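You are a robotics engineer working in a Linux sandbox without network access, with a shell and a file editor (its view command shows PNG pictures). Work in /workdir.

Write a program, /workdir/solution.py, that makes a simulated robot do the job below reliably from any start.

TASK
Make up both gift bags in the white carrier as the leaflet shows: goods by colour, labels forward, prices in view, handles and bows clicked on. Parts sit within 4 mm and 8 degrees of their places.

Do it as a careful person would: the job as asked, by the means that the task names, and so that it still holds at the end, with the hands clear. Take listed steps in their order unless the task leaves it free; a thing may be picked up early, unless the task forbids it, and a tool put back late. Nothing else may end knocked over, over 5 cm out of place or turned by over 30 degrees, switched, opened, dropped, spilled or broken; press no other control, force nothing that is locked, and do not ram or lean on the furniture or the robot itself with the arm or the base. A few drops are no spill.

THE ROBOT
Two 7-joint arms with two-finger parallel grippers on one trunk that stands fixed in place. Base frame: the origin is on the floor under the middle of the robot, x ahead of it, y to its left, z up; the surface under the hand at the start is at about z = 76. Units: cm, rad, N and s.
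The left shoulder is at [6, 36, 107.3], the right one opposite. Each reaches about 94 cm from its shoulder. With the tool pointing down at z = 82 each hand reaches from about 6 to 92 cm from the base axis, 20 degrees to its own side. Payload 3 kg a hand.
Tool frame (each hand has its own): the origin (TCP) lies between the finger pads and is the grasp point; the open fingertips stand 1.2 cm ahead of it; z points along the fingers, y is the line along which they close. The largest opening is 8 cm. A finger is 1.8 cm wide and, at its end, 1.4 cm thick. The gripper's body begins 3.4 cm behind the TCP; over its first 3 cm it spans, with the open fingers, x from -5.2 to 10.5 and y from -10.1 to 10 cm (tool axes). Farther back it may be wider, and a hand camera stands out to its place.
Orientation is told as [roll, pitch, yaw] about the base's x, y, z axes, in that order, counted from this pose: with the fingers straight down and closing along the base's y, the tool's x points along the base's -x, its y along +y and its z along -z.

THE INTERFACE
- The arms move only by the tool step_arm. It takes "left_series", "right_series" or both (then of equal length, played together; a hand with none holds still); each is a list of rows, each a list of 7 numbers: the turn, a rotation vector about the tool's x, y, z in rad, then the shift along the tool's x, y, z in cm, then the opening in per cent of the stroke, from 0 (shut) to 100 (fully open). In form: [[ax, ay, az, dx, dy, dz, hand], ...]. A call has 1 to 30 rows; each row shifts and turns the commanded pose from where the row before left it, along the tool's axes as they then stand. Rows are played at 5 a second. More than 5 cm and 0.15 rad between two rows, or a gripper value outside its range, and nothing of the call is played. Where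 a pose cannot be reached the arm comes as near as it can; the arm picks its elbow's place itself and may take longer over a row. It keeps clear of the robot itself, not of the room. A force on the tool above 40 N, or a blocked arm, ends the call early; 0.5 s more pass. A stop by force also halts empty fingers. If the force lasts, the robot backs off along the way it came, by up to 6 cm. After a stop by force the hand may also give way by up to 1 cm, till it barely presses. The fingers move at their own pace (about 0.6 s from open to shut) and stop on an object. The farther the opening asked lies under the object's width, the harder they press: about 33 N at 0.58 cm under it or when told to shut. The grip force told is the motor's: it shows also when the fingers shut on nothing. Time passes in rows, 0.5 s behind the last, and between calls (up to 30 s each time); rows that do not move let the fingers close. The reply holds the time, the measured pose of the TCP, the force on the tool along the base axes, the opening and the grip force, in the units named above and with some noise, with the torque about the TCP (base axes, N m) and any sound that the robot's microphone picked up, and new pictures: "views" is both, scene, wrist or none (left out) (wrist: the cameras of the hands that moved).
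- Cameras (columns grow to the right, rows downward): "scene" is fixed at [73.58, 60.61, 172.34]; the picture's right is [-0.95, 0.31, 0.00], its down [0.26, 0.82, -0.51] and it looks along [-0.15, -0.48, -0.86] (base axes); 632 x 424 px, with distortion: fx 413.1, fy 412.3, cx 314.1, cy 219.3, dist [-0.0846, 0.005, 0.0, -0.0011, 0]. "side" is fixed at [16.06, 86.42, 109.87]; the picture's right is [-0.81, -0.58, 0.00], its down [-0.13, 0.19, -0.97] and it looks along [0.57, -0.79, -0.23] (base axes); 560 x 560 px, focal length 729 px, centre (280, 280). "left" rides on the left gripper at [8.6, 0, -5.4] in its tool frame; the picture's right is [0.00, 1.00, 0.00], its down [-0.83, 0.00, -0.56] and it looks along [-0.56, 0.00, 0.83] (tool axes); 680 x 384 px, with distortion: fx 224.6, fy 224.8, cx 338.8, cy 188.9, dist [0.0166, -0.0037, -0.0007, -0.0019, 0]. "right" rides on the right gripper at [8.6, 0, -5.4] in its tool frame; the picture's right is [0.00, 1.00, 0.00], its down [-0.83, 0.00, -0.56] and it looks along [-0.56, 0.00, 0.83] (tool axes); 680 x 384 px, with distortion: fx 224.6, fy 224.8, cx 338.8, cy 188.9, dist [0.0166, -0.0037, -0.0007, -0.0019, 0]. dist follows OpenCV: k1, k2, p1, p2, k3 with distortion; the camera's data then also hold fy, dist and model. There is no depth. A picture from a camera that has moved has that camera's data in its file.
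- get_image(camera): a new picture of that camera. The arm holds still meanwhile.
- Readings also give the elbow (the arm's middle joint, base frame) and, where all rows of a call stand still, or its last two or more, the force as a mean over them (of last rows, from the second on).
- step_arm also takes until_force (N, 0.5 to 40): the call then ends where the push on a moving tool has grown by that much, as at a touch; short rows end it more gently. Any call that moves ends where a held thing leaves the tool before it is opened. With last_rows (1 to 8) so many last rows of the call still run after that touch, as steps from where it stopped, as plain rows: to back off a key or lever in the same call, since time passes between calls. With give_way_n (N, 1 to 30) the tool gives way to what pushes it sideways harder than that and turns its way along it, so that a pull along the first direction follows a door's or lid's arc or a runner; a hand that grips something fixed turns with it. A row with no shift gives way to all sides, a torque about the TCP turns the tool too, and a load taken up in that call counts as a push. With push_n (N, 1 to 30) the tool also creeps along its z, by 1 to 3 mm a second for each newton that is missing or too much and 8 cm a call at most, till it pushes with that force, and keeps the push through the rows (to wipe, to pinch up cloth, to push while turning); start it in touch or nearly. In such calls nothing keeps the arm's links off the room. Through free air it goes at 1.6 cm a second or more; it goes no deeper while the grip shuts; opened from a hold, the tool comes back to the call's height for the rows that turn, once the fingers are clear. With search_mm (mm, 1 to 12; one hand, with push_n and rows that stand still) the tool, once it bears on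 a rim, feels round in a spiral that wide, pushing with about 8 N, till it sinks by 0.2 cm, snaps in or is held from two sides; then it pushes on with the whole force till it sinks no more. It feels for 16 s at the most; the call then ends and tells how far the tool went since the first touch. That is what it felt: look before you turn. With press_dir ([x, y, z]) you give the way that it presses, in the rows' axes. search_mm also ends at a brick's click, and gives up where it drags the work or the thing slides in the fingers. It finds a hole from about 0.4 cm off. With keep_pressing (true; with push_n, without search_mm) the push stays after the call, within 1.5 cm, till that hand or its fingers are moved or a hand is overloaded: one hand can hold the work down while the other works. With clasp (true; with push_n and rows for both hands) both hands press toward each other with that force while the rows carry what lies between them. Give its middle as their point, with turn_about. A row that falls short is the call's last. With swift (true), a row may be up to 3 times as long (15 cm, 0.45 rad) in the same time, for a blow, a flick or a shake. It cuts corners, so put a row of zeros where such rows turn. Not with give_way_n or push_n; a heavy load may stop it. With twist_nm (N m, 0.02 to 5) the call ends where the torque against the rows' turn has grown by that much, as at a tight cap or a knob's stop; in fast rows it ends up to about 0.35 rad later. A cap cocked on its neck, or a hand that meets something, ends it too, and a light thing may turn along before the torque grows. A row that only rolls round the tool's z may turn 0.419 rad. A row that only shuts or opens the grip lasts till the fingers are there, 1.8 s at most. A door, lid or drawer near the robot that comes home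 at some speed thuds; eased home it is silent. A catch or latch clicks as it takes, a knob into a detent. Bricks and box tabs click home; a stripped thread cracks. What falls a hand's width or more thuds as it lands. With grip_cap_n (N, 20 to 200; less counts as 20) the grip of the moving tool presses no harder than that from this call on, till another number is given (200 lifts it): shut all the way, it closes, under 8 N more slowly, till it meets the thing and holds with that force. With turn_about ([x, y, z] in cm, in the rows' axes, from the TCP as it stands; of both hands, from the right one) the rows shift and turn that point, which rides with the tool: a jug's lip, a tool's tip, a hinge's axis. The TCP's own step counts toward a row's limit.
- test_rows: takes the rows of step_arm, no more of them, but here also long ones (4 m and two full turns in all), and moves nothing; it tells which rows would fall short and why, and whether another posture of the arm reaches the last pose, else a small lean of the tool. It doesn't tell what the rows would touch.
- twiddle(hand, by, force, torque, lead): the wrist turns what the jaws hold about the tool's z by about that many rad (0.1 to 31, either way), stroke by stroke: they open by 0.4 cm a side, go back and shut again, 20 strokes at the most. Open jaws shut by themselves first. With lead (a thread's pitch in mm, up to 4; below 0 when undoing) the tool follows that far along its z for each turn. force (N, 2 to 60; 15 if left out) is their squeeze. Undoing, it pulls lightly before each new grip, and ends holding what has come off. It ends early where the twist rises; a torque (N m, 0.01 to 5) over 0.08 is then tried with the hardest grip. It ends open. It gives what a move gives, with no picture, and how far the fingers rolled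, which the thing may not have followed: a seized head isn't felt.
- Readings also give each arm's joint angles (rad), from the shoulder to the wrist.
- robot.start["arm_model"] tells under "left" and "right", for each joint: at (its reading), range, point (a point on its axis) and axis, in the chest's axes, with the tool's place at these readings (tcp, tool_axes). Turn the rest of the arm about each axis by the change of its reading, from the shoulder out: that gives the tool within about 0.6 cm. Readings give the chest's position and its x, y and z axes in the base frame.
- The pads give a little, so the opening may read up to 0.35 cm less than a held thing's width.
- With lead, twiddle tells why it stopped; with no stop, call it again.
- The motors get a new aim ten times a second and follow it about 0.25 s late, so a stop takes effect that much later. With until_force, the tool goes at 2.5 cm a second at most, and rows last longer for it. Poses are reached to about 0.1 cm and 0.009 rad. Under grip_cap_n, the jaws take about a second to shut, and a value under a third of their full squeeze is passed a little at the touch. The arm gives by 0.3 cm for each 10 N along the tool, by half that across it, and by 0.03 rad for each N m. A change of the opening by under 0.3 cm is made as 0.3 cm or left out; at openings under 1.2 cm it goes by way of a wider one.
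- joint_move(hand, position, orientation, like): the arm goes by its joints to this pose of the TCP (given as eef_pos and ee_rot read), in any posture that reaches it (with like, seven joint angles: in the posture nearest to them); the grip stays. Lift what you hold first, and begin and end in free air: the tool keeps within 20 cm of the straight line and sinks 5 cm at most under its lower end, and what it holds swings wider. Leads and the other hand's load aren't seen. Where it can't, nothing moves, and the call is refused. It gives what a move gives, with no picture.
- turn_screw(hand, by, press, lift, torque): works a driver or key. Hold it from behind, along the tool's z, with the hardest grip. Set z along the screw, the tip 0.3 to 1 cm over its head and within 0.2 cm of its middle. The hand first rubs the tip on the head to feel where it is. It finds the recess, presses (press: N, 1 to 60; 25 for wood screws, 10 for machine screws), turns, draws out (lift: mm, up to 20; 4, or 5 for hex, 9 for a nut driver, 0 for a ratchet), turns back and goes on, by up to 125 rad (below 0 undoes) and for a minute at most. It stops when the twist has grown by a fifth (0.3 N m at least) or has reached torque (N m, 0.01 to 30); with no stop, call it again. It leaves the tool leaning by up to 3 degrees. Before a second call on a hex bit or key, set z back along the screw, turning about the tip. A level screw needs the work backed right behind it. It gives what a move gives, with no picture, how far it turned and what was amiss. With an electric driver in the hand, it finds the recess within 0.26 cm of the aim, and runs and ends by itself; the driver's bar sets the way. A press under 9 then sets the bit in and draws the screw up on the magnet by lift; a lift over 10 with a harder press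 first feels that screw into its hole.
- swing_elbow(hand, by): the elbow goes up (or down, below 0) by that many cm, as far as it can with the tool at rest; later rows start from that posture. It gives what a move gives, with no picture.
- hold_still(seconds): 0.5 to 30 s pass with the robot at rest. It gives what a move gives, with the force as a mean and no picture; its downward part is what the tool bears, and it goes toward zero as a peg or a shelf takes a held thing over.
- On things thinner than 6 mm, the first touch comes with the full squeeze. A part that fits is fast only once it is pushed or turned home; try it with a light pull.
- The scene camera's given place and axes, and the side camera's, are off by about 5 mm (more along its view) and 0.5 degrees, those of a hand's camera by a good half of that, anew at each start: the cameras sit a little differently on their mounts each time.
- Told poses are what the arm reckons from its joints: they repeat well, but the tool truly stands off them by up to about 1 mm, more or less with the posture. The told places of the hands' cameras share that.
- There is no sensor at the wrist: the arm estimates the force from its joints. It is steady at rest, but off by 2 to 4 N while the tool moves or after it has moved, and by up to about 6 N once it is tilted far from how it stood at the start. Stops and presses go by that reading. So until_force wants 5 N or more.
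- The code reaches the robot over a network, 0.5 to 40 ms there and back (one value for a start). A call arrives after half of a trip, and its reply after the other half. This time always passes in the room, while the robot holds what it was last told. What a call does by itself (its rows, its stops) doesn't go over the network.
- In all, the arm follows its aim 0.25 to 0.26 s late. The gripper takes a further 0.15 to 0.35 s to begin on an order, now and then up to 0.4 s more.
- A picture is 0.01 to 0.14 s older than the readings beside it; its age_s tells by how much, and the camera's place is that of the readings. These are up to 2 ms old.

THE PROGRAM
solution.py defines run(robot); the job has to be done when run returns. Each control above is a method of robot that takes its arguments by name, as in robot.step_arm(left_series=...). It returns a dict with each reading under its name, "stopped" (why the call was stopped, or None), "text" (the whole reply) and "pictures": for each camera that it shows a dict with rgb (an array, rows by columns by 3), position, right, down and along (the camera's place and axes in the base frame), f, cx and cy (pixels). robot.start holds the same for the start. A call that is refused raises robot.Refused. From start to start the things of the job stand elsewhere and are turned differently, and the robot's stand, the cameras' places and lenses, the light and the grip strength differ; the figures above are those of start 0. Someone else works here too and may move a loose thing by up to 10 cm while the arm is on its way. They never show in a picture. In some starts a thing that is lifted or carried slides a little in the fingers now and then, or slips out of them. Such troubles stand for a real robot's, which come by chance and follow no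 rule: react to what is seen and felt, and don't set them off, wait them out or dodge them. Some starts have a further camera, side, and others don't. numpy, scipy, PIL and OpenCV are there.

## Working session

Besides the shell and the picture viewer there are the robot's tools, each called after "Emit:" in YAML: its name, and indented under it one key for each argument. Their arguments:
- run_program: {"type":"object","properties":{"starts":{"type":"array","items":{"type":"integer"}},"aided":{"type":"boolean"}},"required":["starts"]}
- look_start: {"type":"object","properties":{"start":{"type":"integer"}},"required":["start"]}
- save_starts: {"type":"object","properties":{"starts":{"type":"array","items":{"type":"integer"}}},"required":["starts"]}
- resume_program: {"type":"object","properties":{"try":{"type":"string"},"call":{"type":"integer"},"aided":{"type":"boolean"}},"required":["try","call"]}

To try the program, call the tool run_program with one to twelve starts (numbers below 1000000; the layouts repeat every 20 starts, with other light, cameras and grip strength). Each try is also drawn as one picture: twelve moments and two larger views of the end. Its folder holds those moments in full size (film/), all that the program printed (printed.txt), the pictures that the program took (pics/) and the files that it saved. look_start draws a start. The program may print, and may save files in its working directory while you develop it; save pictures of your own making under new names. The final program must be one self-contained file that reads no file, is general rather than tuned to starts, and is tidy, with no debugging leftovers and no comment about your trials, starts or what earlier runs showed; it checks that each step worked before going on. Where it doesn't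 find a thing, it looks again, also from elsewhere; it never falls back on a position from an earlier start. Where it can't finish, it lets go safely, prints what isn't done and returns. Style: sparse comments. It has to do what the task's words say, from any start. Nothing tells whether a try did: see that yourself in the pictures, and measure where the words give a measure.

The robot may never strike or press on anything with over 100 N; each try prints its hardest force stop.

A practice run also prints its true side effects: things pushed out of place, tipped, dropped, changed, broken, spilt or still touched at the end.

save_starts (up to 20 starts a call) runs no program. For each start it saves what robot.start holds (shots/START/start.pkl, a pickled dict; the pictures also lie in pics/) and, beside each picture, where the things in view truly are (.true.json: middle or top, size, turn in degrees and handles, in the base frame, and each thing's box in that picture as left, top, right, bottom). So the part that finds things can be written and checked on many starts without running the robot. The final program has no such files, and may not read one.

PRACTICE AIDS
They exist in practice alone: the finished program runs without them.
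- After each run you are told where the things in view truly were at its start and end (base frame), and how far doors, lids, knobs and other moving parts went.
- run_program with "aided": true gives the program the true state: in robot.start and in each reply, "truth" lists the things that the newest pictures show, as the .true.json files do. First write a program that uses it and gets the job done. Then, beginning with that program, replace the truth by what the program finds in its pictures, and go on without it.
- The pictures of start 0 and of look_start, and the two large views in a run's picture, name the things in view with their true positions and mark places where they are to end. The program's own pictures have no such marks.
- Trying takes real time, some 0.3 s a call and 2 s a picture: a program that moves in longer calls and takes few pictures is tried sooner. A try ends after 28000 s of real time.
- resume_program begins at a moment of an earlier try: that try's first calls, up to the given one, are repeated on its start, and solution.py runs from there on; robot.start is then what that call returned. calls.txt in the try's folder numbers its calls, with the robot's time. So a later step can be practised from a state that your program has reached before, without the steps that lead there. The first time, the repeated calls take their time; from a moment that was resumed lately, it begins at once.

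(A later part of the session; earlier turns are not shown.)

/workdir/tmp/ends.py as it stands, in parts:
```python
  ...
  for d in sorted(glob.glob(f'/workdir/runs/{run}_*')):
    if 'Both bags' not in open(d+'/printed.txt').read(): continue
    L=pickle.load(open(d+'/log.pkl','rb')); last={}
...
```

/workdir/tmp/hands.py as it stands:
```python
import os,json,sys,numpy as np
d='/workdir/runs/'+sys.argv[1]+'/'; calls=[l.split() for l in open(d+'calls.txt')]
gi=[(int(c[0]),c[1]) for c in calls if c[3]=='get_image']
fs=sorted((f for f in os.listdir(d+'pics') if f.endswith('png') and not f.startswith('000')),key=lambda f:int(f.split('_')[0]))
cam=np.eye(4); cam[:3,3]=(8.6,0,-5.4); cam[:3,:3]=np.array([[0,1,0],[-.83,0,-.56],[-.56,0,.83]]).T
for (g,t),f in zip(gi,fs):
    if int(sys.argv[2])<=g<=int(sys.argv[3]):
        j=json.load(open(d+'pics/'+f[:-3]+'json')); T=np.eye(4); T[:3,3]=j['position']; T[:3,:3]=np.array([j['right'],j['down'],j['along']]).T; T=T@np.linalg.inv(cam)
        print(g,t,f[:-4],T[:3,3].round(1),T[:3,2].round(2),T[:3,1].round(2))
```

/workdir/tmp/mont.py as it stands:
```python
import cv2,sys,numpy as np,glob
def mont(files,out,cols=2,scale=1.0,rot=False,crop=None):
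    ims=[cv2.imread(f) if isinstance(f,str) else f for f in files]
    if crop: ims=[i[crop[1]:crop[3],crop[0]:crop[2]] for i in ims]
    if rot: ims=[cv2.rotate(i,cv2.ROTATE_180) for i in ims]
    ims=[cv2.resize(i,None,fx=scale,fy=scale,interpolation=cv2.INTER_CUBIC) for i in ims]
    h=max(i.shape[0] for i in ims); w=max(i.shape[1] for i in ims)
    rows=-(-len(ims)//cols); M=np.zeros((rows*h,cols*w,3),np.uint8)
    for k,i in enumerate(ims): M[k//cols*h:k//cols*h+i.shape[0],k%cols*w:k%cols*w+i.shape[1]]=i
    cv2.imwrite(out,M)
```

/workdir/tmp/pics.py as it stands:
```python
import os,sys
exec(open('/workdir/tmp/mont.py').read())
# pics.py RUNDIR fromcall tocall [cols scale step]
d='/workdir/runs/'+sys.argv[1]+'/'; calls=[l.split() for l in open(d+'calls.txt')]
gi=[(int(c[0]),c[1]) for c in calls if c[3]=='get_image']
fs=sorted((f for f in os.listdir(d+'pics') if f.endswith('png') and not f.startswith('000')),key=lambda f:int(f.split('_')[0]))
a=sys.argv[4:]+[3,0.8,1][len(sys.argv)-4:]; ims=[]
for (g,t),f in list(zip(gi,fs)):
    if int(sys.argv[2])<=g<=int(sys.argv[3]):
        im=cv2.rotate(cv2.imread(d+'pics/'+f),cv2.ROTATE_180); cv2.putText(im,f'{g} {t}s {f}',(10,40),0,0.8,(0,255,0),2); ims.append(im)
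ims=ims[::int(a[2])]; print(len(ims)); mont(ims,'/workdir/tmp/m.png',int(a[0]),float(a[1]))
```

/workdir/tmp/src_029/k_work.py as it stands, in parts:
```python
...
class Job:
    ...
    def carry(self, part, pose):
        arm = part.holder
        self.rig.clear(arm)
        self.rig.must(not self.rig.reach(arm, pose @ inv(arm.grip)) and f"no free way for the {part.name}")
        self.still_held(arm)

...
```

```bash
cd /workdir && wc -l runs/029_start196/calls.txt && python tmp/hands.py 029_start196 380 900 | awk '{printf "%s:%s:%s(%s,%s,%s) ", $1,$2,substr($3,5,1),$4,$5,$6}' | sed 's/\[//g; s/\]//g' | cut -c1-5000
```

```text
785 runs/029_start196/calls.txt
389:795.0:l(,79.2,11.) 390:795.0:r(,79.,-5.1) 393:804.3:r(,86.,-50.5) 400:818.8:r(63.1,-6.,97.7) 402:823.5:l(,66.9,5.9) 404:828.0:l(,54.1,6.4) 406:832.5:l(,68.6,11.2) 407:832.6:r(63.1,-6.,97.7) 416:848.6:l(,66.7,4.4) 418:852.6:r(,63.1,-8.7) 421:860.5:r(50.8,6.2,92.6) 424:868.3:l(,66.7,4.5) 425:868.3:r(,61.5,-6.6) 434:885.7:r(,79.1,-19.6) 436:890.7:l(,70.1,-10.2) 439:901.0:l(,63.6,-23.6) 450:918.6:l(,63.6,-23.6) 451:918.6:r(,79.,-19.6) 456:937.0:r(,61.5,-33.4) 458:941.8:r(,62.4,-34.5) 460:946.4:r(,60.7,-29.7) 463:955.8:r(,64.6,-36.3) 465:960.6:r(,62.3,-34.3) 468:973.9:r(,64.7,-37.5) 475:987.1:r(65.6,-1.1,98.6) 477:991.7:l(,66.3,7.5) 479:996.5:l(,59.,2.2) 482:1004.0:l(,65.1,1.7) 483:1004.0:r(65.6,-1.1,98.6) 492:1023.7:l(,79.,-1.4) 494:1028.0:r(,78.9,-9.2) 497:1038.3:r(68.7,-2.1,98.3) 500:1049.0:r(,79.,-9.1) 517:1072.0:l(,79.5,1.1) 518:1072.0:r(,79.,-9.1) 521:1080.6:r(,77.6,-35.5) 523:1085.7:r(,67.,-28.4) 525:1090.1:r(,74.9,-33.5) 528:1097.8:r(,75.7,-31.1) 531:1107.0:r(,67.,-28.4) 533:1119.5:r(,74.2,-35.5) 540:1133.5:r(,65.4,-1.7) 542:1138.2:l(66.6,9.,94.) 546:1155.1:l(54.,-3.6,94.2) 551:1174.8:r(,65.9,-2.3) 553:1178.6:l(,56.9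,4.5) 555:1183.7:l(,66.6,7.1) 557:1187.4:l(,64.4,6.1) 558:1187.4:r(,65.9,-2.3) 568:1208.5:l(,65.1,1.4) 571:1215.6:l(,64.7,0.3) 575:1232.7:r(55.5,3.8,93.) 580:1252.8:l(,64.7,0.3) 583:1263.5:l(,65.2,1.3) 585:1267.9:r(,64.6,-7.1) 589:1283.3:r(57.2,7.2,92.3) 594:1301.0:l(,65.4,2.1) 596:1305.5:r(,65.4,-8.6) 599:1316.5:r(56.4,3.6,92.) 602:1328.1:l(,65.4,2.1) 604:1332.4:r(,65.4,-8.6) 607:1343.4:r(56.4,3.6,92.) 610:1354.3:l(,65.4,2.1) 612:1358.6:r(,65.4,-8.7) 615:1369.3:r(56.5,3.5,92.) 624:1402.5:r(60.5,-7.1,95.8) 626:1407.6:r(52.1,11.3,85.5) 628:1411.9:r(65.5,-2.1,99.7) 630:1415.1:r(,61.9,-15.6) 632:1421.4:r(59.9,7.6,93.2) 635:1428.0:l(,51.7,46.2) 637:1430.4:l(,66.1,40.6) 639:1434.2:l(46.9,26.4,99.8) 641:1438.6:l(,71.1,24.9) 643:1442.1:l(,53.4,10.3) 645:1445.1:l(,68.2,8.) 647:1447.9:l(,50.6,9.7) 649:1450.5:l(,62.6,29.9) 652:1455.2:r(,52.,-46.6) 654:1457.5:r(,66.3,-40.9) 656:1461.3:r(,47.,-26.7) 658:1465.1:r(,71.2,-25.2) 660:1468.7:r(,53.5,-10.6) 662:1471.7:r(,68.2,-8.2) 664:1474.5:r(,50.6,-9.9) 666:1477.1:r(,62.7,-30.1) 669:1491.6:l(62.,0.6,86.4) 672:1499.3:l(59.4,2.6,86.4) 674:1504.0:l(61.7,5.9,89.2) 677:1513.8:l(58.4,-0.7,86.1) 680:1524.1:l(59.,2.2,86.4) 684:1543.4:r(61.7,0.9,84.2) 697:1569.3:r(65.3,-1.9,86.6) 699:1575.9:r(65.4,-2.,87.4) 702:1586.2:r(63.7,2.4,86.2) 704:1591.6:r(63.8,-5.8,89.3) 706:1597.5:r(65.3,-1.5,87.4) 709:1614.1:l(62.8,-6.8,83.7) 717:1631.2:l(65.6,1.3,98.8) 719:1635.7:r(,66.6,-7.5) 721:1640.5:r(,59.3,-2.1) 723:1647.2:l(65.7,1.2,98.8) 724:1647.3:r(,62.8,-2.6) 734:1670.5:r(,78.7,-19.4) 736:1675.2:l(,75.5,-6.7) 740:1693.6:l(,68.8,-22.) 744:1712.2:l(,75.5,-6.8) 747:1718.7:r(,79.,-19.5) 749:1723.4:l(,75.8,-6.9) 753:1741.9:l(,69.3,-22.1) 757:1760.7:l(,75.9,-6.8) 782:1793.5:l(,75.9,-6.8) 783:1793.5:r(,78.2,-19.9) 
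```

```bash
cd /workdir && python tmp/hands.py 029_start190 250 285 | cut -c1-100; sed -n '255,275p' runs/029_start190/calls.txt | awk '{printf "%s:%s:%s ", $1,$2,substr($4,1,4)}'; python tmp/pics.py 029_start190 258 283 3 0.6
```

```text
259 492.1 296_left [58.8 14.8 98.6] [ 0.71 -0.19 -0.67] [0.26 0.96 0.  ]
260 492.1 297_right [77.3  9.4 98.1] [ 0.41  0.28 -0.86] [-0.56  0.83  0.  ]
263 502.6 301_right [ 80.8 -42.4  98.1] [ 0.08  0.25 -0.96] [-0.95  0.32  0.  ]
275 531.2 314_right [58.2  2.8 85.3] [ 0.66 -0.67 -0.34] [-0.71 -0.71  0.  ]
278 539.2 317_right [ 74.9 -22.8 102.9] [-0.02  0.06 -1.  ] [-0.97 -0.26 -0.  ]
280 544.1 319_right [ 55.6 -19.8  98.5] [ 0.3   0.17 -0.94] [-0.5   0.87  0.  ]
282 549.7 321_right [ 68.3   1.8 102.9] [ 0.02 -0.07 -1.  ] [0.97 0.26 0.  ]
285 559.8 325_right [ 76.4 -28.2 101.7] [-0.16  0.59 -0.79] [-0.97 -0.26 -0.  ]
255:486.9:step 256:489.0:step 257:490.3:step 258:492.1:step 259:492.1:get_ 260:492.1:get_ 261:497.6:step 262:502.6:step 263:502.6:get_ 264:503.8:step 265:506.0:step 266:507.9:step 267:509.8:step 268:511.1:step 269:516.5:step 270:517.6:step 271:519.0:step 272:520.7:step 273:524.1:step 274:531.2:step 275:531.2:get_ 7
```

View /workdir/tmp/m.png

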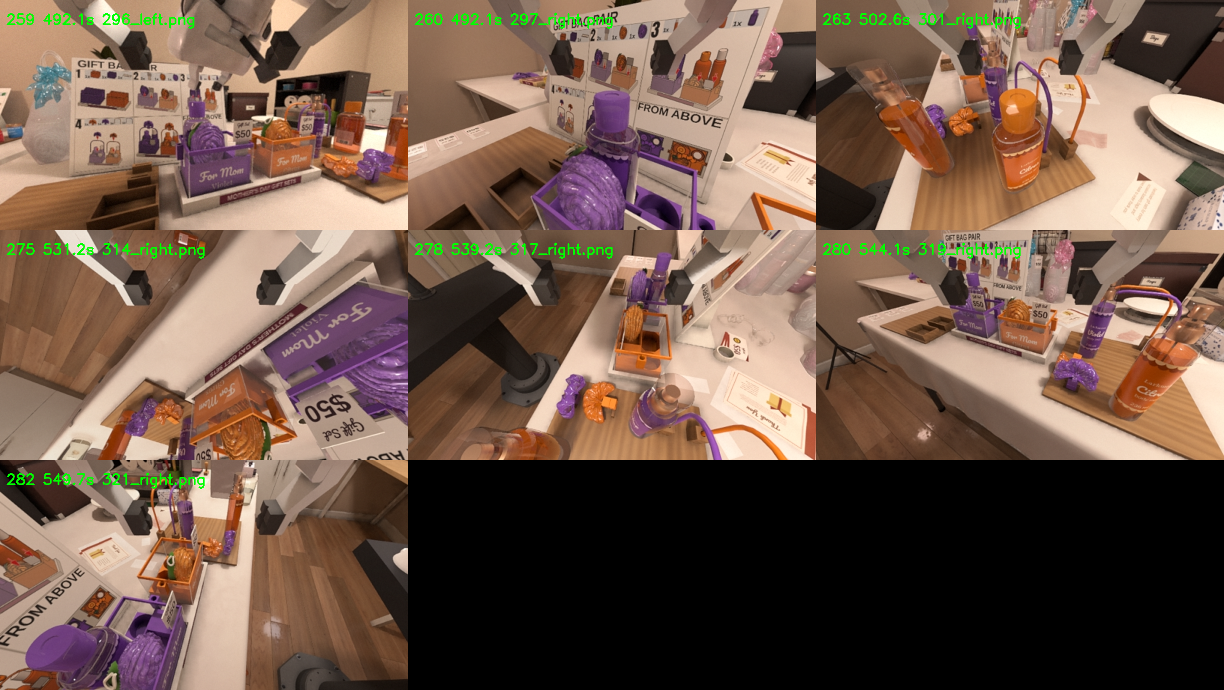

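```bash
cd /workdir && for d in runs/01[89]_* runs/02[1-9]_*; do grep -H -A1 "left the tool" $d/printed.txt 2>/dev/null | sed 's/runs\///; s/\/printed.txt//; s/the commanded pose is now the measured one//; s/the held thing left the tool;//' | grep -v '^--' | cut -c1-110; done; cat tmp/slides.py | head -30
```

```text
018_start65:stopped in row 11 (right hand):  
018_start65-the orange bow slipped out of the hand
019_start82:stopped in row 5 (left hand):  
019_start82-the flag slipped out of the hand
019_start86:stopped in row 5 (left hand):  
019_start86-the purple pouf slipped out of the hand
019_start86:stopped in row 5 (left hand):  
019_start86-the purple pouf slipped out of the hand
019_start98:stopped in row 8 (left hand):  
019_start98-the purple pouf slipped out of the hand
021_start125:stopped in row 5 (right hand):  
021_start125-the orange gel slipped out of the hand
022_start159:stopped in row 5 (right hand):  
022_start159-the orange handle slipped out of the hand
022_start159:stopped in row 4 (left hand):  
022_start159-the purple bow slipped out of the hand
024_start139:stopped in row 5 (right hand):  
024_start139:stopped in row 3 (right hand):  
024_start139-the orange bow slipped out of the hand
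024_start139:stopped in row 5 (right hand):  
024_start139-Both bags are made up.
025_start164:stopped in row 4 (right hand):  
025_start164-the purple gel slipped out of the hand
025_start165:stopped in row 10 (right hand):  
025_start165-the orange handle slipped out of the hand
025_start170:stopped in row 5 (right hand):  
025_start170-the purple handle slipped out of the hand
029_start190:stopped in row 22 (right hand):  
029_start190-the orange gel slipped out of the hand
029_start192:stopped in row 5 (left hand):  
029_start192-the purple gel slipped out of the hand
029_start199:stopped in row 3 (left hand):  
029_start199-the purple bow slipped out of the hand
import re,sys,glob
import numpy as np
for run in sys.argv[1:]:
  for f in sorted(glob.glob('/workdir/runs/%03d_*/trace.txt'%int(run))):
    ctx=None; out=[]
    for l in open(f):
        m=re.match(r' ((?:purple |orange )?\w+) (seat|hand_over|rest|fetch|verify|seek|inspect)',l)
        if m: ctx=m.groups(); first=True
        m=re.match(r'    fit \[.*?\] (.*?) s([\d./]+) n\d+ d \[(.*?)\|(.*?)\]',l)
        if m and ctx and ctx[1] in('seat','hand_over','rest') and m[1]==ctx[0] and first:
            first=False; d=np.array(m[3].split(),float); a=np.array(m[4].split(),float)
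            if 'bow' not in m[1] and (np.linalg.norm(d)>0.38 or np.linalg.norm(a[:2])>3.5): out.append(f'{m[1]} {ctx[1]} {m[3]}|{m[4]}')
    print(f.split('/')[-2],'; '.join(out))
```

```bash
cd /workdir && cat tmp/drops.py; nproc; cat src/a_geom.py | sed -n 1,144p
```

```text
import glob,re
for f in sorted(glob.glob('/workdir/runs/0[12][0-9]_start*/trace.txt')):
    r=int(f.split('/')[3][:3])
    if r<18 or r in (20,23): continue
    L=open(f).read().split('\n'); last=None; ctx=''
    for i,l in enumerate(L):
        if re.match(r' \w.* fetch ',l): ctx=l; k=i
        if ('slipped out' in l or 'left the tool' in l) and (last is None or last<k):
            last=i; calls=[x for x in L[k:i+1] if re.match(r'  #\d+ [\d.]+ ',x)]
            ev=[j for j,x in enumerate(calls) if 'left the tool' in x or 'thud' in x]
            shut=[j for j,x in enumerate(calls) if re.match(r'  #\d+ [\d.]+ . 2  ',x)]
            g=lambda x: re.search(r'#\d+ ([\d.]+).*?\[([^\]]*)\]',x).groups()
            e=calls[ev[0]] if ev else calls[-3]
            print(f.split('/')[3],ctx[:42].ljust(42),'| shut',g(calls[shut[0]]) if shut else None,'| drop',g(e),'thud'*('thud' in e), 'ok' if 'made up' in open(f.replace('trace','printed')).read() else 'FAIL')
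2
import base64
import itertools
import zlib
from collections import namedtuple
from contextlib import contextmanager, suppress
from functools import lru_cache

import cv2
import numpy as np
from scipy.ndimage import map_coordinates
from scipy.optimize import least_squares
from scipy.sparse.csgraph import dijkstra
from scipy.spatial import ConvexHull, cKDTree
from scipy.spatial.transform import Rotation

HANDS = ("left", "right")
COLOURS = ("purple", "orange")
TABLE = 76.0
EX, EY, EZ = np.eye(3)


# ---------------------------------------------------------------- frames

def frame(p=(0, 0, 0), R=None):
    T = np.eye(4)
    T[:3, 3] = p
    if R is not None:
        T[:3, :3] = R
    return T


def shift(x=0.0, y=0.0, z=0.0):
    return frame((x, y, z))


def spin(vector):
    return cv2.Rodrigues(np.asarray(vector, float))[0]


def turn(axis, degrees):
    return frame(R=spin(np.asarray(axis, float) * np.radians(degrees)))


def twist(x):
    return frame(x[:3], spin(x[3:]))


def inv(T):
    return frame(-T[:3, :3].T @ T[:3, 3], T[:3, :3].T)


def apply(T, points):
    return np.asarray(points, float) @ T[:3, :3].T + T[:3, 3]


def moved(T, by):
    return frame(T[:3, 3] + by, T[:3, :3])


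def rotvec(R):
    return Rotation.from_matrix(R[..., :3, :3]).as_rotvec()


def apart(A, B):
    """Distance (cm) and angle (degrees) between two frames."""
    return np.linalg.norm(A[:3, 3] - B[:3, 3]), np.degrees(np.linalg.norm(rotvec(inv(A) @ B)))


def unit(v):
    v = np.asarray(v, float)
    return v / np.maximum(np.linalg.norm(v, axis=-1, keepdims=True), 1e-9)


def heading(v):
    return np.degrees(np.arctan2(v[1], v[0]))


def upright(x, y, z, yaw):
    return shift(x, y, z) @ turn(EZ, yaw)


DOWN = turn(EY, 180)


# ---------------------------------------------------------------- arm kinematics

SHOULDER = {"left": np.array([6.0, 36.0, 107.3]), "right": np.array([6.0, -36.0, 107.3])}
JOINT_SIGN = {"left": np.array([-1.0, 1, -1, 1, -1, 1, -1]), "right": np.ones(7)}
JOINT_LOW = np.array([-2.862, -1.728, -2.862, 0.47, -2.862, -0.576, -3.648])
JOINT_HIGH = np.array([2.862, 1.728, 2.862, 3.037, 2.862, 3.124, 2.077])
LINKS = np.array([[0, 0, 0], [0, 0, 0], [8.25, 0, 31.6], [-8.25, 0, 38.4], [0, 0, 0], [-8.8, 0, 20.7], [0, 0, 0]])
LEVER = 30.0


def chain(hand, q):
    """Tool frames, joint points and joint axes for a batch of postures."""
    n = len(q)
    R, p = np.tile(np.eye(3), (n, 1, 1)), np.tile(SHOULDER[hand], (n, 1))
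    points, axes = np.empty((n, 7, 3)), np.empty((n, 7, 3))
    a = q * JOINT_SIGN[hand]
    cos, sin = np.cos(a)[..., None], np.sin(a)[..., None]
    for j in range(7):
        k, u, v = (1, 2, 0) if j % 2 else (2, 0, 1)
        points[:, j], axes[:, j] = p, R[:, :, k] * JOINT_SIGN[hand][j]
        R[:, :, u], R[:, :, v] = (cos[:, j] * R[:, :, u] + sin[:, j] * R[:, :, v],
                                  cos[:, j] * R[:, :, v] - sin[:, j] * R[:, :, u])
        p = p + R @ LINKS[j]
    T = np.tile(np.eye(4), (n, 1, 1))
    T[:, :3, :3], T[:, :3, 3] = R, p
    return T, points, axes


def solve_arm(hand, goals, q, rounds, margin=0.02):
    """Damped least squares from postures q; returns the postures and which goals they meet."""
    q = np.array(q, float)
    low, high = JOINT_LOW + margin, JOINT_HIGH - margin
    for i in range(rounds + 1):
        T, points, axes = chain(hand, q)
        error = np.hstack([(goals[:, :3, 3] - T[:, :3, 3]) / LEVER,
                           rotvec(goals[:, :3, :3] @ T[:, :3, :3].transpose(0, 2, 1))])
        size = np.linalg.norm(error, axis=1)
        if i == rounds or (i > 1 and size.max() < 1e-3):
            break
        J = np.concatenate([np.cross(axes, T[:, None, :3, 3] - points) / LEVER, axes], 2).transpose(0, 2, 1)
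        wish = (np.clip(low + 0.4 - q, 0, None) - np.clip(q - high + 0.4, 0, None)) * 0.3
        wish[:, 2] -= 0.05 * q[:, 2]
        wish *= i < rounds - 3
        back = J.transpose(0, 2, 1) @ np.linalg.inv(J @ J.transpose(0, 2, 1) + 2e-3 * np.eye(6))
        step = wish + (back @ (error - (J @ wish[..., None])[..., 0])[..., None])[..., 0]
        q = np.clip(q + step / np.maximum(1, np.abs(step).max(1, keepdims=True) / 0.4), low, high)
    return q, size < 4e-3


def postures(hand, goals, margin=0.02):
    """Elbow-up postures for a batch of tool frames, and which of them are within reach."""
    goals = np.asarray(goals)
    side = JOINT_SIGN[hand][0]
    offset = goals[:, :3, 3] - 20.7 * goals[:, :3, 2] - SHOULDER[hand]
    q = np.tile([0.0, 0.35, 0.0, 1.7, 0.0, 1.1, 0.0], (len(goals), 1))
    q[:, 0] = np.arctan2(offset[:, 1], offset[:, 0]) * side
    change = Rotation.from_matrix(chain(hand, q)[0][:, :3, :3].transpose(0, 2, 1) @ goals[:, :3, :3]).as_quat()
    roll = 2 * np.arctan2(change[:, 2], change[:, 3]) * side
    q[:, 6] = np.clip((roll + 0.785 + np.pi) % (2 * np.pi) - np.pi - 0.785, JOINT_LOW[6], JOINT_HIGH[6])
    return solve_arm(hand, goals, q, 40, margin)
```

```bash
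cd /workdir && cat src/f_find.py; sed -n 1,120p src/b_shapes.py
```

```text
# ---------------------------------------------------------------- finding things anywhere on the table

AREA = np.array([(46, -64, TABLE + 0.2), (100, 64, TABLE + 21)])
VOXEL = 0.4
UPRIGHT, TUMBLED = (1, 1, 0.4, 0.3, 0.3, 10), (1, 1, 0.6, 10, 10, 10)


def on_plane(view, image, origin, across, down, size):
    """The picture laid out on a grid of points, with zero for those that the camera can't see."""
    H = view.K @ inv(view.pose)[:3] @ np.array([(*across, 0), (*down, 0), (*origin, 1)]).T
    laid = cv2.warpPerspective(image, H, size, flags=cv2.INTER_LINEAR | cv2.WARP_INVERSE_MAP)
    if H[2, 2] + min(0, H[2, 0] * size[0]) + min(0, H[2, 1] * size[1]) < 0:
        laid[H[2, 0] * np.arange(size[0]) + H[2, 1] * np.arange(size[1])[:, None] + H[2, 2] < 0] = 0
    return laid


def best_views(thing, pose, views, count=8):
    """The views that show most of a thing."""
    points = apply(pose, thing.shape.corners[::max(1, len(thing.shape.corners) // 12)])
    worth = np.array([v.shows(points).mean() / apart(v.pose, frame(points.mean(0)))[0] for v in views])
    return [views[i] for i in np.argsort(-worth)[:count] if worth[i] > 0]


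def refined(thing, pose, views, others, spread, reach=10):
    """The belief that a guessed pose leads to."""
    trial = Thing(thing.kind, thing.colour, pose)
    belief = Belief(trial, frame(trial.middle), spread)
    near = [t for t in others if np.linalg.norm(t.middle - trial.middle) < t.shape.radius + 22]
    views = best_views(thing, pose, views)
    if views:
        fit([belief], views, near, reach)
    return belief


def find_printed(thing, views, others):
    """The most likely belief about an upright thing whose flat print faces the robot."""
    level, yaws, step = {"leaflet": (TABLE, range(-18, 19, 6), 1.5), "carrier": (TABLE, range(-19, 20, 2), 0.5),
                         "flag": (TABLE + 0.8, range(-24, 25, 12), 0.5)}[thing.kind]
    own = thing.prints[0]
    small = cv2.resize(own.image, None, fx=0.5, fy=0.5, interpolation=cv2.INTER_AREA)
    m, span = own.MARGIN, int(62 / own.step / 2)
    corner = own.points[m:m + 2, m:m + 2].mean((0, 1))
    across, down = 2 * (own.points[m, m + 1] - own.points[m, m]), 2 * (own.points[m + 1, m] - own.points[m, m])
    size = small.shape[1] + 2 * span, small.shape[0] + 2
    frames = [upright(x, 0, level, yaw - 90) for yaw in yaws for x in np.arange(50, 98, step)]
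    scores = np.zeros((len(frames), 2 * span + 1))
    for view in views:
        image = cv2.GaussianBlur(view.pale, (0, 0), 1)
        for score, T in zip(scores, frames):
            if apply(inv(T), view.pose[:3, 3])[1] < corner[1] - 4:
                laid = on_plane(view, image, apply(T, corner - span * across - down), T[:3, :3] @ across, T[:3, :3] @ down, size)
                score += np.maximum(cv2.matchTemplate(laid, small, cv2.TM_CCOEFF_NORMED).max(0), 0) ** 4
    best = zip(*np.unravel_index(np.argsort(-scores, None)[:2000], scores.shape))
    poses = [frames[i] @ frame((j - span) * across) for i, j in best]
    poses = [T for T in poses if all(apart(T, t.pose)[0] > 2.5 for t in others if t.kind == thing.kind)]
    spread = (1, 1, 0.1, 0.3, 3 if thing.kind == "flag" else 0.3, 6)
    beliefs = [refined(thing, T, views, others, spread) for T in distinct(poses, (0, 0, 0), 12 if thing.kind == "flag" else 3, 2.5)]
    for belief in beliefs:
        belief.score = sum(own.likeness(belief.pose, v) for v in views) / np.linalg.norm(stripes(own.image, 11))
    return max(beliefs, key=lambda b: b.score, default=None)


def covered(view, bodies):
    mask = np.zeros(view.size[::-1], np.uint8)
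    mask[-26:] = 1
    for shape, T in bodies:
        for solid in shape.solids:
            corners = apply(T, solid.corners)
            if solid.look != CLEAR and apply(inv(view.pose), corners)[:, 2].min() > 0.5:
                cv2.fillConvexPoly(mask, cv2.convexHull(view.project(corners).round().astype(np.int32)), 1)
    return cv2.dilate(mask, np.ones((5, 5)))


def occupancy(colour, views, others):
    """For each voxel over the table that no other thing fills, the share of the views in which it has this colour."""
    nx, ny, nz = ((AREA[1] - AREA[0]) / VOXEL).astype(int)
    sums = np.zeros((nz, nx, ny, 2), np.float32)
    for view in views:
        rgb = view.rgb
        own, rival = (cv2.dilate(tint(rgb, c), np.ones((2, 2))) for c in sorted(COLOURS, key=colour.__ne__))
        free = 1 - covered(view, [*view.screens, *((t.shape, t.pose) for t in others if t.colour)])
        image = np.dstack([own * free, (1 - 0.7 * rival) * free]).astype(np.float32)
        for k in range(nz):
            sums[k] += on_plane(view, image, AREA[0] + k * VOXEL * EZ, VOXEL * EY, VOXEL * EX, (ny, nx))
    volume = np.moveaxis(sums[..., 0] / (sums[..., 1] + 0.6), 0, -1)
    cells = np.argwhere(volume > 0.15)
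    for other in others:
        local = apply(inv(other.pose), AREA[0] + VOXEL * cells)
        near = np.nonzero(((local > other.shape.low - 0.4) & (local < other.shape.high + 0.4)).all(1))[0]
        volume[tuple(cells[near[other.shape.gap(local[near]) < (0.3 if other.colour else 0)]].T)] = 0
    return volume


@lru_cache(None)
def rests(kind):
    """The ways a part can stand, and those it can lie: its frames on a support."""
    lying = {"tote": [], "bow": [turn(EY, roll) @ turn(EX, tilt) @ turn(EZ, face) for roll in (-20, 0, 20)
                                 for tilt in (60, 82, 104) for face in (0, 180)]}.get(kind, [turn(EX, 90)])
    yaws = range(0, 360, {"tote": 6, "handle": 6}.get(kind, 15))
    return [[turn(EZ, yaw) @ shift(0, 0, -apply(tilt, SHAPES[kind].corners)[:, 2].min()) @ tilt for tilt in tilts for yaw in yaws]
            for tilts in ([np.eye(4)], lying) if tilts]


@lru_cache(None)
def probes(kind):
    """Points that must have the part's colour, the first being its anchor, and points round it that should not."""
    shape, random = SHAPES[kind], np.random.default_rng(0)
    tinted = Shape([s for s in shape.solids if s.look == TINT])
    anchor, lowest = {"handle": ((0, 0, 16.1), 4), "tote": ((0, -5.2, 9.1), 8),
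                      "gel": ((0, 0, 15.4), 10.5)}.get(kind, ((0, 0, 4.5), -1))
    points = random.uniform((*shape.low[:2] - 2, lowest), shape.high + 2, (30000, 3))
    gap = tinted.gap(points)
    return np.vstack([anchor, points[(gap > -0.4) & (gap < -0.05)][:120]]), points[(gap > 0.4) & (gap < 1)][:120]


def guesses(kind, frames, volume, anyhow=False):
    """Poses, sorted by how well the part fills a patch of its colour and no more; at the frames' heights, or anyhow."""
    core, shell = probes(kind)
    pad, poses, scores = 55, [], []
    wide = np.ascontiguousarray(np.pad(volume ** 2, pad))
    strides, wide = np.array(wide.strides) // wide.itemsize, wide.ravel()
    spots = [np.argwhere(layer > 0.45) for layer in np.moveaxis(volume, 2, 0)]
    fullest = np.c_[np.unravel_index(np.argsort(-volume, None)[:2500], volume.shape)]
    for T in frames:
        anchor = apply(T, core[0])
        inner, outer = (np.round((apply(T, p) - anchor) / VOXEL).astype(int) @ strides for p in (core, shell))
        heights = anchor[2] + np.array([0, 0.4, 0.8] + [-0.4, 1.3] * (kind == "bow")) - (AREA[0, 2] - TABLE)
        cells = fullest if anyhow else np.vstack([np.c_[spots[k], np.full(len(spots[k]), k)]
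                                                  for k in np.unique(np.round(heights / VOXEL).astype(int))])
        at = (cells + pad) @ strides
        for count in (16, None):
            score = wide[at[:, None] + inner[:count]].mean(1) - 0.5 * wide[at[:, None] + outer[:count]].mean(1)
            order = np.argsort(-score)[:300 if anyhow else 1500]
            cells, at, score = cells[order], at[order], score[order]
        peaks = range(2) if anyhow else np.sort(np.unique(cells[:, :2] // 5, axis=0, return_index=True)[1])[:12]
        poses += [moved(T, AREA[0] + VOXEL * cells[i] - anchor) for i in peaks]
        scores += list(score[peaks])
    return [poses[i] for i in np.argsort(scores)[::-1]]


def distinct(poses, middle, count, far, wide=180):
    """The first poses that differ from each other by a distance or an angle."""
    poses, kept = np.array(poses).reshape(-1, 4, 4), []
    while len(poses) and len(kept) < count:
        kept.append(poses[0])
        away = np.linalg.norm((poses - poses[0]) @ np.r_[middle, 1], axis=1)
        poses = poses[(away > far) | (np.einsum("nij,ij->n", poses[:, :3, :3], poses[0, :3, :3]) < 1 + 2 * np.cos(np.radians(wide)))]
    return kept


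def tumbled(kind, volume):
    """Likely poses of a part that has fallen and may lean on anything, the best first."""
    (core, shell), random, found = probes(kind), np.random.default_rng(0), []
    turns = [frame((0, 0, 0), R) for R in Rotation.random(3000, random_state=0).as_matrix()]
    points, weights = np.vstack([core, shell]) - core[0], np.r_[[1 / len(core)] * len(core), [-0.5 / len(shell)] * len(shell)]
    for T in distinct(guesses(kind, turns, volume, True), core[0], 30, 1.5, 20):
        R, place = T[:3, :3], apply(T, core[0])
        for size in (1, 0.8, 0.6, 0.45, 0.3, 0.2):
            steps = np.vstack([np.zeros(6), random.normal(size=(120, 6)) * size])
            Rs, places = Rotation.from_rotvec(0.12 * steps[:, 3:]).as_matrix() @ R, place + 0.3 * steps[:, :3]
            cells = (Rs @ points.T + places[..., None] - AREA[0][:, None]) / VOXEL
            scores = map_coordinates(volume, cells.swapaxes(0, 1), order=1) ** 2 @ weights
            R, place = Rs[scores.argmax()], places[scores.argmax()]
        found.append((scores.max(), frame(place - R @ core[0], R)))
    return [T for _, T in sorted(found, key=lambda f: -f[0]) if apply(T, SHAPES[kind].corners)[:, 2].min() > TABLE - 1.2]


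def find_tinted(thing, views, others, fallen):
    """The most likely belief about a coloured part, wherever it stands or lies."""
    volume, middle = occupancy(thing.colour, views, others), thing.shape.middle
    families = [guesses(thing.kind, frames, volume) for frames in rests(thing.kind)]
    odd = distinct(tumbled(thing.kind, volume), middle, 6, 1.5, 15) if fallen else []
    refine = lambda poses: [refined(thing, T, views, others, spread_for(thing, T)) for T in poses]
    firsts = (8, 1.5, 15) if thing.kind == "tote" else (3, 2.5)
    best = max(refine(odd + [T for poses in families for T in distinct(poses, middle, *firsts)]),
               key=lambda b: (b.support > 40, b.score + 0.2 * (standing(b.pose) and thing.kind != "bow")), default=None)
    if best and thing.kind == "bow":
        near = [[T for T in poses if np.linalg.norm(apply(T - best.pose, middle)) < 2] for poses in families]
        best = max([best] + refine(distinct(near[0], middle, 2, 9, 25) + distinct(near[1], middle, 12, 9, 25)), key=lambda b: b.score)
    for angle in {"bow": (180, 180), "tote": (180,), "gel": (90, 45, -45)}.get(thing.kind, ()) if best else ():
        best = max([best] + refine([best.pose @ turn(EZ, angle)]), key=lambda b: b.score)
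    return best


def standing(pose):
    return pose[2, 2] > 0.98


def spread_for(thing, pose):
    return UPRIGHT if standing(pose) and thing.kind != "bow" else TUMBLED


def greenness(rgb):
    r, g, b = np.moveaxis(np.log(np.maximum(rgb, 0) + 0.03), -1, 0)
    return ramp(g - r, 0.03, 0.15) * ramp(g - b, 0.1, 0.3)


def face_evidence(thing, pose, views, bodies):
    """How well the views bear out which way a part faces."""
    if thing.kind == "pouf":
        leaf = apply(pose, LEAF)
        return sum(greenness(sample(v.rgb, v.project(leaf)[None])[0]) @ v.shows(leaf, bodies) for v in views) / 2
    return sum(p.likeness(pose, v, bodies, 4) for v in views for p in thing.prints)


def orient(thing, views, others):
    """Turns a bottle or pouf about its own axis to where its label or leaf shows, if it does."""
    views, bodies = best_views(thing, thing.pose, views, 6), [(t.shape, t.pose) for t in others if t.colour]
    if thing.kind == "pouf":
        turns = [turn(EZ, a) @ shift(0, 0, 4.5) @ turn(EY, b) @ shift(0, 0, -4.5) for a in (0, 180)
                 for b in ((0,) if standing(thing.pose) else (0, 180))]
    else:
        turns = [turn(EZ, a) for a in range(0, 360, 6)]
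    evidence = np.array([face_evidence(thing, thing.pose @ T, views, bodies) for T in turns])
    thing.faced = evidence.max() > 2
    if thing.faced:
        thing.put(thing.pose @ turns[evidence.argmax()])


SURE = {"leaflet": 0.8, "carrier": 0.6, "flag": 0.4, "tote": 0.35, "gel": 0.27, "mist": 0.3, "pouf": 0.62, "handle": 0.4, "bow": 0.42}


def find(thing, views, others, margin=0.0, fallen=False):
    """Searches the whole table for a thing; tells whether it was found."""
    belief = find_tinted(thing, views, others, fallen) if thing.colour else find_printed(thing, views, others)
    if belief is None or belief.score < SURE[thing.kind] + margin or belief.support < 40:
        return False
    thing.put(belief.pose)
    thing.adrift = False
    if thing.kind == "mist" and not standing(thing.pose):
        thing.put(thing.pose @ turn(EZ, heading(thing.pose[2, :2]) - 90))
        thing.faced = False
    elif thing.kind in ("gel", "mist", "pouf"):
        orient(thing, views, others)
        thing.put(refined(thing, thing.pose, views, others, spread_for(thing, thing.pose), 6).pose)
    if standing(thing.pose) and thing.pose[0, 1] * {"handle": 1, "mist": -(not thing.faced)}.get(thing.kind, 0) < 0:
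        thing.put(thing.pose @ turn(EZ, 180))
    return True


def find_stand(kind, held, slots, views, others):
    """The board that things stand in, from where they are and where its slots lie."""
    stand = Thing(kind)
    poses = [upright(*t.pose[:2, 3], TABLE, heading(t.pose[:3, 0])) @ inv(slot) for t in held for slot in slots]
    best = max((refined(stand, T, views, others, (1, 1, 0.1, 0.3, 0.3, 4), 12) for T in poses), key=lambda b: b.score, default=None)
    stand.pose = best.pose if best and best.score > 0.5 else None
    return stand


def colours_shown(leaflet, views):
    """The colours of the left and the right bag in the leaflet's first panel."""
    patch = [[(u + du, 0, 20 + dv) for du in (-1, 0, 1) for dv in (-1, 0, 1)] for u in (-16.5, -10.7)]
    points = apply(leaflet.pose @ turn(EX, -14), patch).reshape(-1, 3)
    lead = 0
    for view in views:
        rgb = sample(view.rgb, view.project(points)[None])[0]
        lead += ((tint(rgb, COLOURS[0]) - tint(rgb, COLOURS[1])) * view.shows(points)) @ np.repeat((1, -1), 9)
    return COLOURS if lead >= 0 else COLOURS[::-1]


# ---------------------------------------------------------------- shapes

TINT, PLAIN, BULK, CLEAR = range(4)


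class Solid:
    """A convex piece. Its look: in the bag's colour, with plain edges, merely opaque, or see-through."""

    def __init__(self, corners, look):
        self.hull, self.look = ConvexHull(np.asarray(corners, float)), look
        self.corners = self.hull.points[self.hull.vertices]
        self.planes = self.hull.equations[np.unique(self.hull.equations.round(3) + 0.0, axis=0, return_index=True)[1]]

    def skin(self, step):
        points = []
        for a, b, c in self.hull.points[self.hull.simplices]:
            n = int(max(np.linalg.norm(b - a), np.linalg.norm(c - a), np.linalg.norm(c - b)) / step * 1.5) + 1
            i, j = np.nonzero(np.add.outer(np.arange(n + 1), np.arange(n + 1)) <= n)
            points.append(a + np.outer(i / n, b - a) + np.outer(j / n, c - a))
        return thin(np.vstack([self.corners] + points), step)

    def edges(self):
        normals = self.hull.equations[:, :3]
        return [edge(*self.hull.points[np.delete(face, k)], normals[i], normals[j], self.look)
                for i, face in enumerate(self.hull.simplices) for k, j in enumerate(self.hull.neighbors[i])
                if j > i and normals[i] @ normals[j] < 0.9999]


def thin(points, step):
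    return points[np.sort(np.unique(np.floor(points / step + 0.37), axis=0, return_index=True)[1])]


def edge(a, b, one, other, look):
    """Rows of point, tangent, both face normals and look along a straight edge."""
    n = max(1, round(np.linalg.norm(b - a) / 0.35))
    return np.c_[a + np.outer((np.arange(n) + 0.5) / n, b - a), np.tile(np.r_[unit(b - a), one, other, look], (n, 1))]


def mark(corners, normal, look=TINT):
    """The closed outline of a hole or a print on a face."""
    corners = np.asarray(corners, float)
    return np.vstack([edge(a, b, normal, normal, look) for a, b in zip(corners, np.roll(corners, -1, 0))])


def ring(x, y, z, r, sides=32, squash=1.0):
    a = (np.arange(sides) + 0.5) * 2 * np.pi / sides
    return np.c_[x + r * np.cos(a), y + r * squash * np.sin(a), np.full(sides, z)]


def box(xs, ys, zs, look=BULK):
    return Solid(list(itertools.product(xs, ys, zs)), look)


def lathe(profile, look, sides=32, squash=1.0):
    return Solid(np.vstack([ring(0, 0, z, r, sides, squash) for r, z in profile]), look)


def rod(a, b, r, look, sides=12):
    along = unit(np.subtract(b, a))
    across = unit(np.cross(along, EY if abs(along[1]) < 0.9 else EX))
    circle = ring(0, 0, 0, r, sides) @ np.array([across, np.cross(along, across), along])
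    return Solid(np.vstack([circle + a, circle + b]), look)


class Shape:
    """A rigid body made of convex pieces, with the marks and prints that it bears."""

    def __init__(self, solids, marks=(), prints=(), step=0.6):
        self.solids, self.prints = solids, prints
        self.planes, self.firsts = self.stack(solids)
        self.opaque = self.stack([s for s in solids if s.look != CLEAR])
        self.corners = np.vstack([s.corners for s in solids])
        self.low, self.high = self.corners.min(0), self.corners.max(0)
        self.middle, self.radius = (self.low + self.high) / 2, np.linalg.norm(self.high - self.low) / 2
        skin = np.vstack([s.skin(step) for s in solids])
        self.skin = skin[self.gap(skin) > -0.05]
        edges = np.vstack([np.zeros((0, 13))] + [e for s in solids if s.look < BULK for e in s.edges()])
        point, one, other = edges[:, :3], edges[:, 6:9], edges[:, 9:12]
        bare = np.minimum(self.gap(point + 0.04 * (one - 0.5 * other), self.opaque),
                          self.gap(point + 0.04 * (other - 0.5 * one), self.opaque)) > 0
        self.edges = np.vstack([edges[bare], *marks])

    @staticmethod
    def stack(solids):
        return np.vstack([s.planes for s in solids]), np.cumsum([0] + [len(s.planes) for s in solids[:-1]])

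    def gap(self, points, pieces=None):
        """How far points lie outside (never overstated); below zero inside."""
        planes, firsts = pieces or (self.planes, self.firsts)
        return np.maximum.reduceat(points @ planes[:, :3].T + planes[:, 3], firsts, 1).min(1)

    def clearance(self, T, points, limit=3.0):
        """The least gap, up to the limit, between points and this body at frame T."""
        local = (points - T[:3, 3]) @ T[:3, :3]
        local = local[((local > self.low - limit) & (local < self.high + limit)).all(1)]
        return min(limit, self.gap(local).min()) if len(local) else limit

    def hides(self, T, eye, points, grow):
        """Which points this body at frame T screens from the eye."""
        eye, points = (eye - T[:3, 3]) @ T[:3, :3], (points - T[:3, 3]) @ T[:3, :3]
        rays = points - eye
        nearest = np.clip(rays @ (self.middle - eye) / (rays ** 2).sum(1), 0, 1)[:, None] * rays + eye
        hidden = np.linalg.norm(nearest - self.middle, axis=1) < self.radius + grow
        if hidden.any():
            planes, firsts = self.opaque
            a = planes[:, :3] @ eye + planes[:, 3] - grow
            b = points[hidden] @ planes[:, :3].T + planes[:, 3] - grow
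            t = a / np.where(np.abs(a - b) < 1e-9, 1e-9, a - b)
            enter = np.where(a > 0, np.where(b < 0, t, 9), 0)
            leave = np.where((a <= 0) & (b > 0), t, 1)
            hidden[hidden] = (np.maximum.reduceat(enter, firsts, 1) < np.minimum.reduceat(leave, firsts, 1)).any(1)
        return hidden


def flat(y, lean=0.0):
    """A face toward the front, as a map from (u, v) to points and normals."""
    R = turn(EX, -lean)[:3, :3]
    return lambda u, v: (np.stack([u, 0 * u + y, v], -1) @ R.T, np.broadcast_to(-R[:, 1], (*u.shape, 3)))
```

```bash
cd /workdir
cat tmp/ed.py; cat build.sh; sed -n 1,111p src/x_dev.py
```

```text
def sub(f,a,b,n=1):
    f='/workdir/src/'+f; s=open(f).read(); assert a in s,(f,a); open(f,'w').write(s.replace(a,b,n))
#!/bin/bash
# build.sh -> final solution.py ; build.sh dev [FILE...] -> with dev helpers ; build.sh resume RUNDIR CALL [FILE...]
cd /workdir
if [ "$1" = dev ]; then shift; cat src/[a-m]_*.py src/x_dev.py "$@" > solution.py
elif [ "$1" = resume ]; then (cat src/[a-m]_*.py src/x_dev.py; echo "RESUME=('/workdir/runs/$2',$3)"; shift 3; cat /dev/null "$@") > solution.py
else cat src/[a-m]_*.py > solution.py; fi
python -c "import ast;ast.parse(open('/workdir/solution.py').read())" && wc -l solution.py


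# ================================================================ development only
import pickle, time, sys, traceback, os, re
np.set_printoptions(precision=2, suppress=True, linewidth=220)
NAMES = {'gift tote': 'tote', 'rose pouf': 'pouf', 'shower gel': 'gel', 'body mist': 'mist', 'tote handle': 'handle', 'clip bow': 'bow', 'price flag': 'flag', 'bag carrier': 'carrier'}
def p6(T): return np.r_[T[:3, 3], Rotation.from_matrix(T[:3, :3]).as_euler('xyz', degrees=True)]
def s6(T): x = p6(T); return '[%.2f %.2f %.2f|%.1f %.1f %.1f]' % tuple(x)
def from_truth(ts):
    out = []
    for t in ts:
        k = [v for n, v in NAMES.items() if n in t['name']]
        if not k: continue
        k = k[0]; c = {'purple': 'purple', 'violet': 'purple', 'orange': 'orange', 'citrus': 'orange'}.get(t['name'].split()[0])
        out.append(Thing(k, c, upright(*t['centre'], t['yaw']) @ turn(EX, t['tilt'] if k != 'flag' else -t['tilt']) @ shift(0, 0, -t['size'][2] / 2))); out[-1].t = t
    return out
LOG, TAG, TRACE, CALLS, TRUTH, T0 = [], [''], [], [0], [None], time.time()
def note(*a): TRACE.append(' '.join(str(x) for x in a))
class Proxy:
    def __init__(s, r): s.r = r; s.start = r.start; s.Refused = r.Refused
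    def __getattr__(s, n):
        def call(**k):
            CALLS[0] += 1; rep = getattr(s.r, n)(**k)
            if n == 'get_image': TRUTH[0] = rep.get('truth'); return rep
            h = 'left' if 'left_series' in k or k.get('hand') == 'left' else 'right'
            extra = [l for l in rep['text'].split('\n') if not re.match(r'(time|left_|right_|chest|truth|(left|right) joints allow)', l) and l.strip()]
            opts = {a: (np.round(b, 2).tolist() if a == 'press_dir' else b) for a, b in k.items() if 'series' not in a and a not in ('position', 'orientation', 'like')}
            note('  #%d %.1f %s %s' % (CALLS[0], rep['time'], h[0], n if n != 'step_arm' else len(k[h + '_series'])), opts or '', np.round(rep[h + '_eef_pos'], 2), 'F', np.round(rep[h + '_ft_force'], 1), 'w', rep[h + '_grip_width'], ' / '.join(extra)[:260])
            return rep
        return call
def versus(t):
    c = [u for u in from_truth(TRUTH[0] or []) if u.name == t.name]
    if not c or t.pose is None: return ''
    mid = apply(t.pose, (0, 0, c[0].t['size'][2] / 2)); u = min(c, key=lambda u: np.linalg.norm(u.t['centre'] - mid))
    return 'err %s yaw %.1f tilt %.1f/%s' % (mid - u.t['centre'], (heading(t.pose[:3, 0]) - u.t['yaw'] + 180) % 360 - 180, np.degrees(np.arccos(min(1, t.pose[2, 2]))), u.t['tilt'])
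def _shoot(self, arm):
    r = self.robot.get_image(camera=arm.name); pic = r['pictures'][arm.name]
    v = View(pic, arm.lens, arm.bodies()[:1] + arm.other.bodies()); v.id = len(LOG)
    LOG.append(dict(tag=TAG[0], hand=arm.name, pic={k: x for k, x in pic.items() if k != 'rgb'}, png=cv2.imencode('.jpg', pic['rgb'], [1, 97, cv2.IMWRITE_JPEG_SAMPLING_FACTOR, cv2.IMWRITE_JPEG_SAMPLING_FACTOR_444])[1], lens=arm.lens, truth=r.get('truth'), time=self.reply['time'],
                    poses={a.name: a.pose for a in self.arms}, widths={a.name: a.width for a in self.arms}, joints={a.name: a.joints for a in self.arms}, things=[(t.kind, t.colour, t.pose) for t in self.known()]))
    note('  #%d view %d %s' % (CALLS[0], v.id, arm.name[0])); return v
Rig.shoot = _shoot
_fit = fit
SCORES = {}
def fit(beliefs, views, *a):
    r = _fit(beliefs, views, *a)
    for b in beliefs: SCORES.setdefault(b.thing, []).append(b)
    return r
_measure, _find = measure, find
def measure(things, views, others, spreads=None):
    SCORES.clear(); old = [t.pose for t in things]; r = _measure(things, views, others, spreads)
    for t, T in zip(things, old):
        m = frame(t.shape.middle); S = SCORES[t]
        note('    fit', [getattr(v, 'id', -1) for v in views], t.name, 's' + '/'.join('%.2f' % b.score for b in S[:2] + S[2:][-2:]), 'n%d' % S[-1].support, 'd', s6(inv(T @ m) @ t.pose @ m), versus(t), 'LOST' * (t in r))
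    return r
def find(thing, views, others, *a, **k):
    SCORES.clear(); r = _find(thing, views, others, *a, **k)
    note('    find', thing.name, r, 's%.2f' % max([b.score for S in SCORES.values() for b in S] + [0]), s6(thing.pose) if r else '', 'unfaced' * (not thing.faced), versus(thing) if len(LOG) > 16 else '')
    return r
_sharpen = sharpen
def sharpen(bow, handle, views, others):
    SCORES.clear(); T = bow.pose; _sharpen(bow, handle, views, others)
    note('    fit clip', ['%.2f' % b.score for S in SCORES.values() for b in S], 'd', s6(inv(T) @ bow.pose), versus(bow))
_plan = plan
def plan(*a):
    t = time.time(); r = _plan(*a)
    if time.time() - t > 8: note('   plan took %.0fs' % (time.time() - t))
    return r
def wrap(name):
    f = getattr(Job, name)
    def g(self, *a, **k):
        part = [x for x in a if isinstance(x, Thing)][:1]; old = TAG[0]
        TAG[0] = (part[0].name + ' ' if part else '') + name
        st = [x for x in a if isinstance(x, Step)]
        if name != 'lower': note(TAG[0].upper() if name == 'install' else ' ' + TAG[0], *(['%s %s c%.1f w%.1f' % (st[0].arm.name, st[0].action, st[0].cost, st[0].grasp.width), s6(st[0].grasp.frame)] if st else []))
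        if name == 'install': checkpoint(self.rig, part[0].name)
        try: r = f(self, *a, **k)
        except Trouble as e: note('   !!', name, type(e).__name__, e); raise
        finally: TAG[0] = old
        if name == 'lower': note('   height %.2f' % r)
        if name == 'install': note(' = %s' % part[0].name, s6(inv(a[1].pose @ a[2]) @ part[0].pose) if part[0].pose is not None and len(a) > 1 and a[1].pose is not None else None, part[0].placed, 'real %.0fs' % (time.time() - T0))
        return r
    setattr(Job, name, g)
for _n in [n for n in vars(Job) if n in ('install', 'fetch', 'rest', 'hand_over', 'seat', 'seek', 'inspect', 'verify', 'put_down', 'lower')]: wrap(_n)
STATES = {}
def checkpoint(rig, name):
    idx = {id(t): i for i, t in enumerate(rig.things)}
    STATES[CALLS[0]] = dict(name=name, things=[(t.kind, t.colour, t.pose, t.faced, idx.get(id(t.host))) for t in rig.things], arms=[(a.aim, a.opening, a.lens.fix, a.lens.white) for a in rig.arms])
    note('checkpoint', CALLS[0])
def restore(rig, run, call):
    S = pickle.load(open(run + '/states.pkl', 'rb'))[call]; CALLS[0] = call
    rig.things = [Thing(*t[:3]) for t in S['things']]
    for t, s in zip(rig.things, S['things']):
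        t.faced = s[3]; t.lodge(None if s[4] is None else rig.things[s[4]], None if s[4] is None else inv(rig.things[s[4]].pose) @ t.pose); t.placed = s[4] is not None
    for a, s in zip(rig.arms, S['arms']): a.aim, a.opening, a.lens.fix, a.lens.white = s
    for s in pickle.load(open(run + '/log.pkl', 'rb'))[:16]:
        h = s['hand']; o = 'left' if h == 'right' else 'right'; s['lens'] = rig.arms[h == 'right'].lens; LOG.append(s)
        rig.overview.append(View(dict(s['pic'], rgb=cv2.imdecode(s['png'], 1)), s['lens'], [(fingers(8), s['poses'][h]), (PALM, s['poses'][o])]))
    survey_table(rig)
def dump():
    pickle.dump([dict(s, lens=(s['lens'].fix, s['lens'].white)) for s in LOG], open('log.pkl', 'wb'))
    pickle.dump(STATES, open('states.pkl', 'wb')); open('trace.txt', 'w').write('\n'.join(TRACE) + '\n')
_run, RESUME = run, None
def run(robot):
    global take_stock
    try:
        if RESUME: take_stock = lambda rig: restore(rig, *RESUME)
        _run(Proxy(robot))
    except BaseException:
        note(traceback.format_exc()); print(''.join(traceback.format_exc().splitlines(True)[-3:]))
    dump(); print('real %.0fs calls %d' % (time.time() - T0, CALLS[0]))
```

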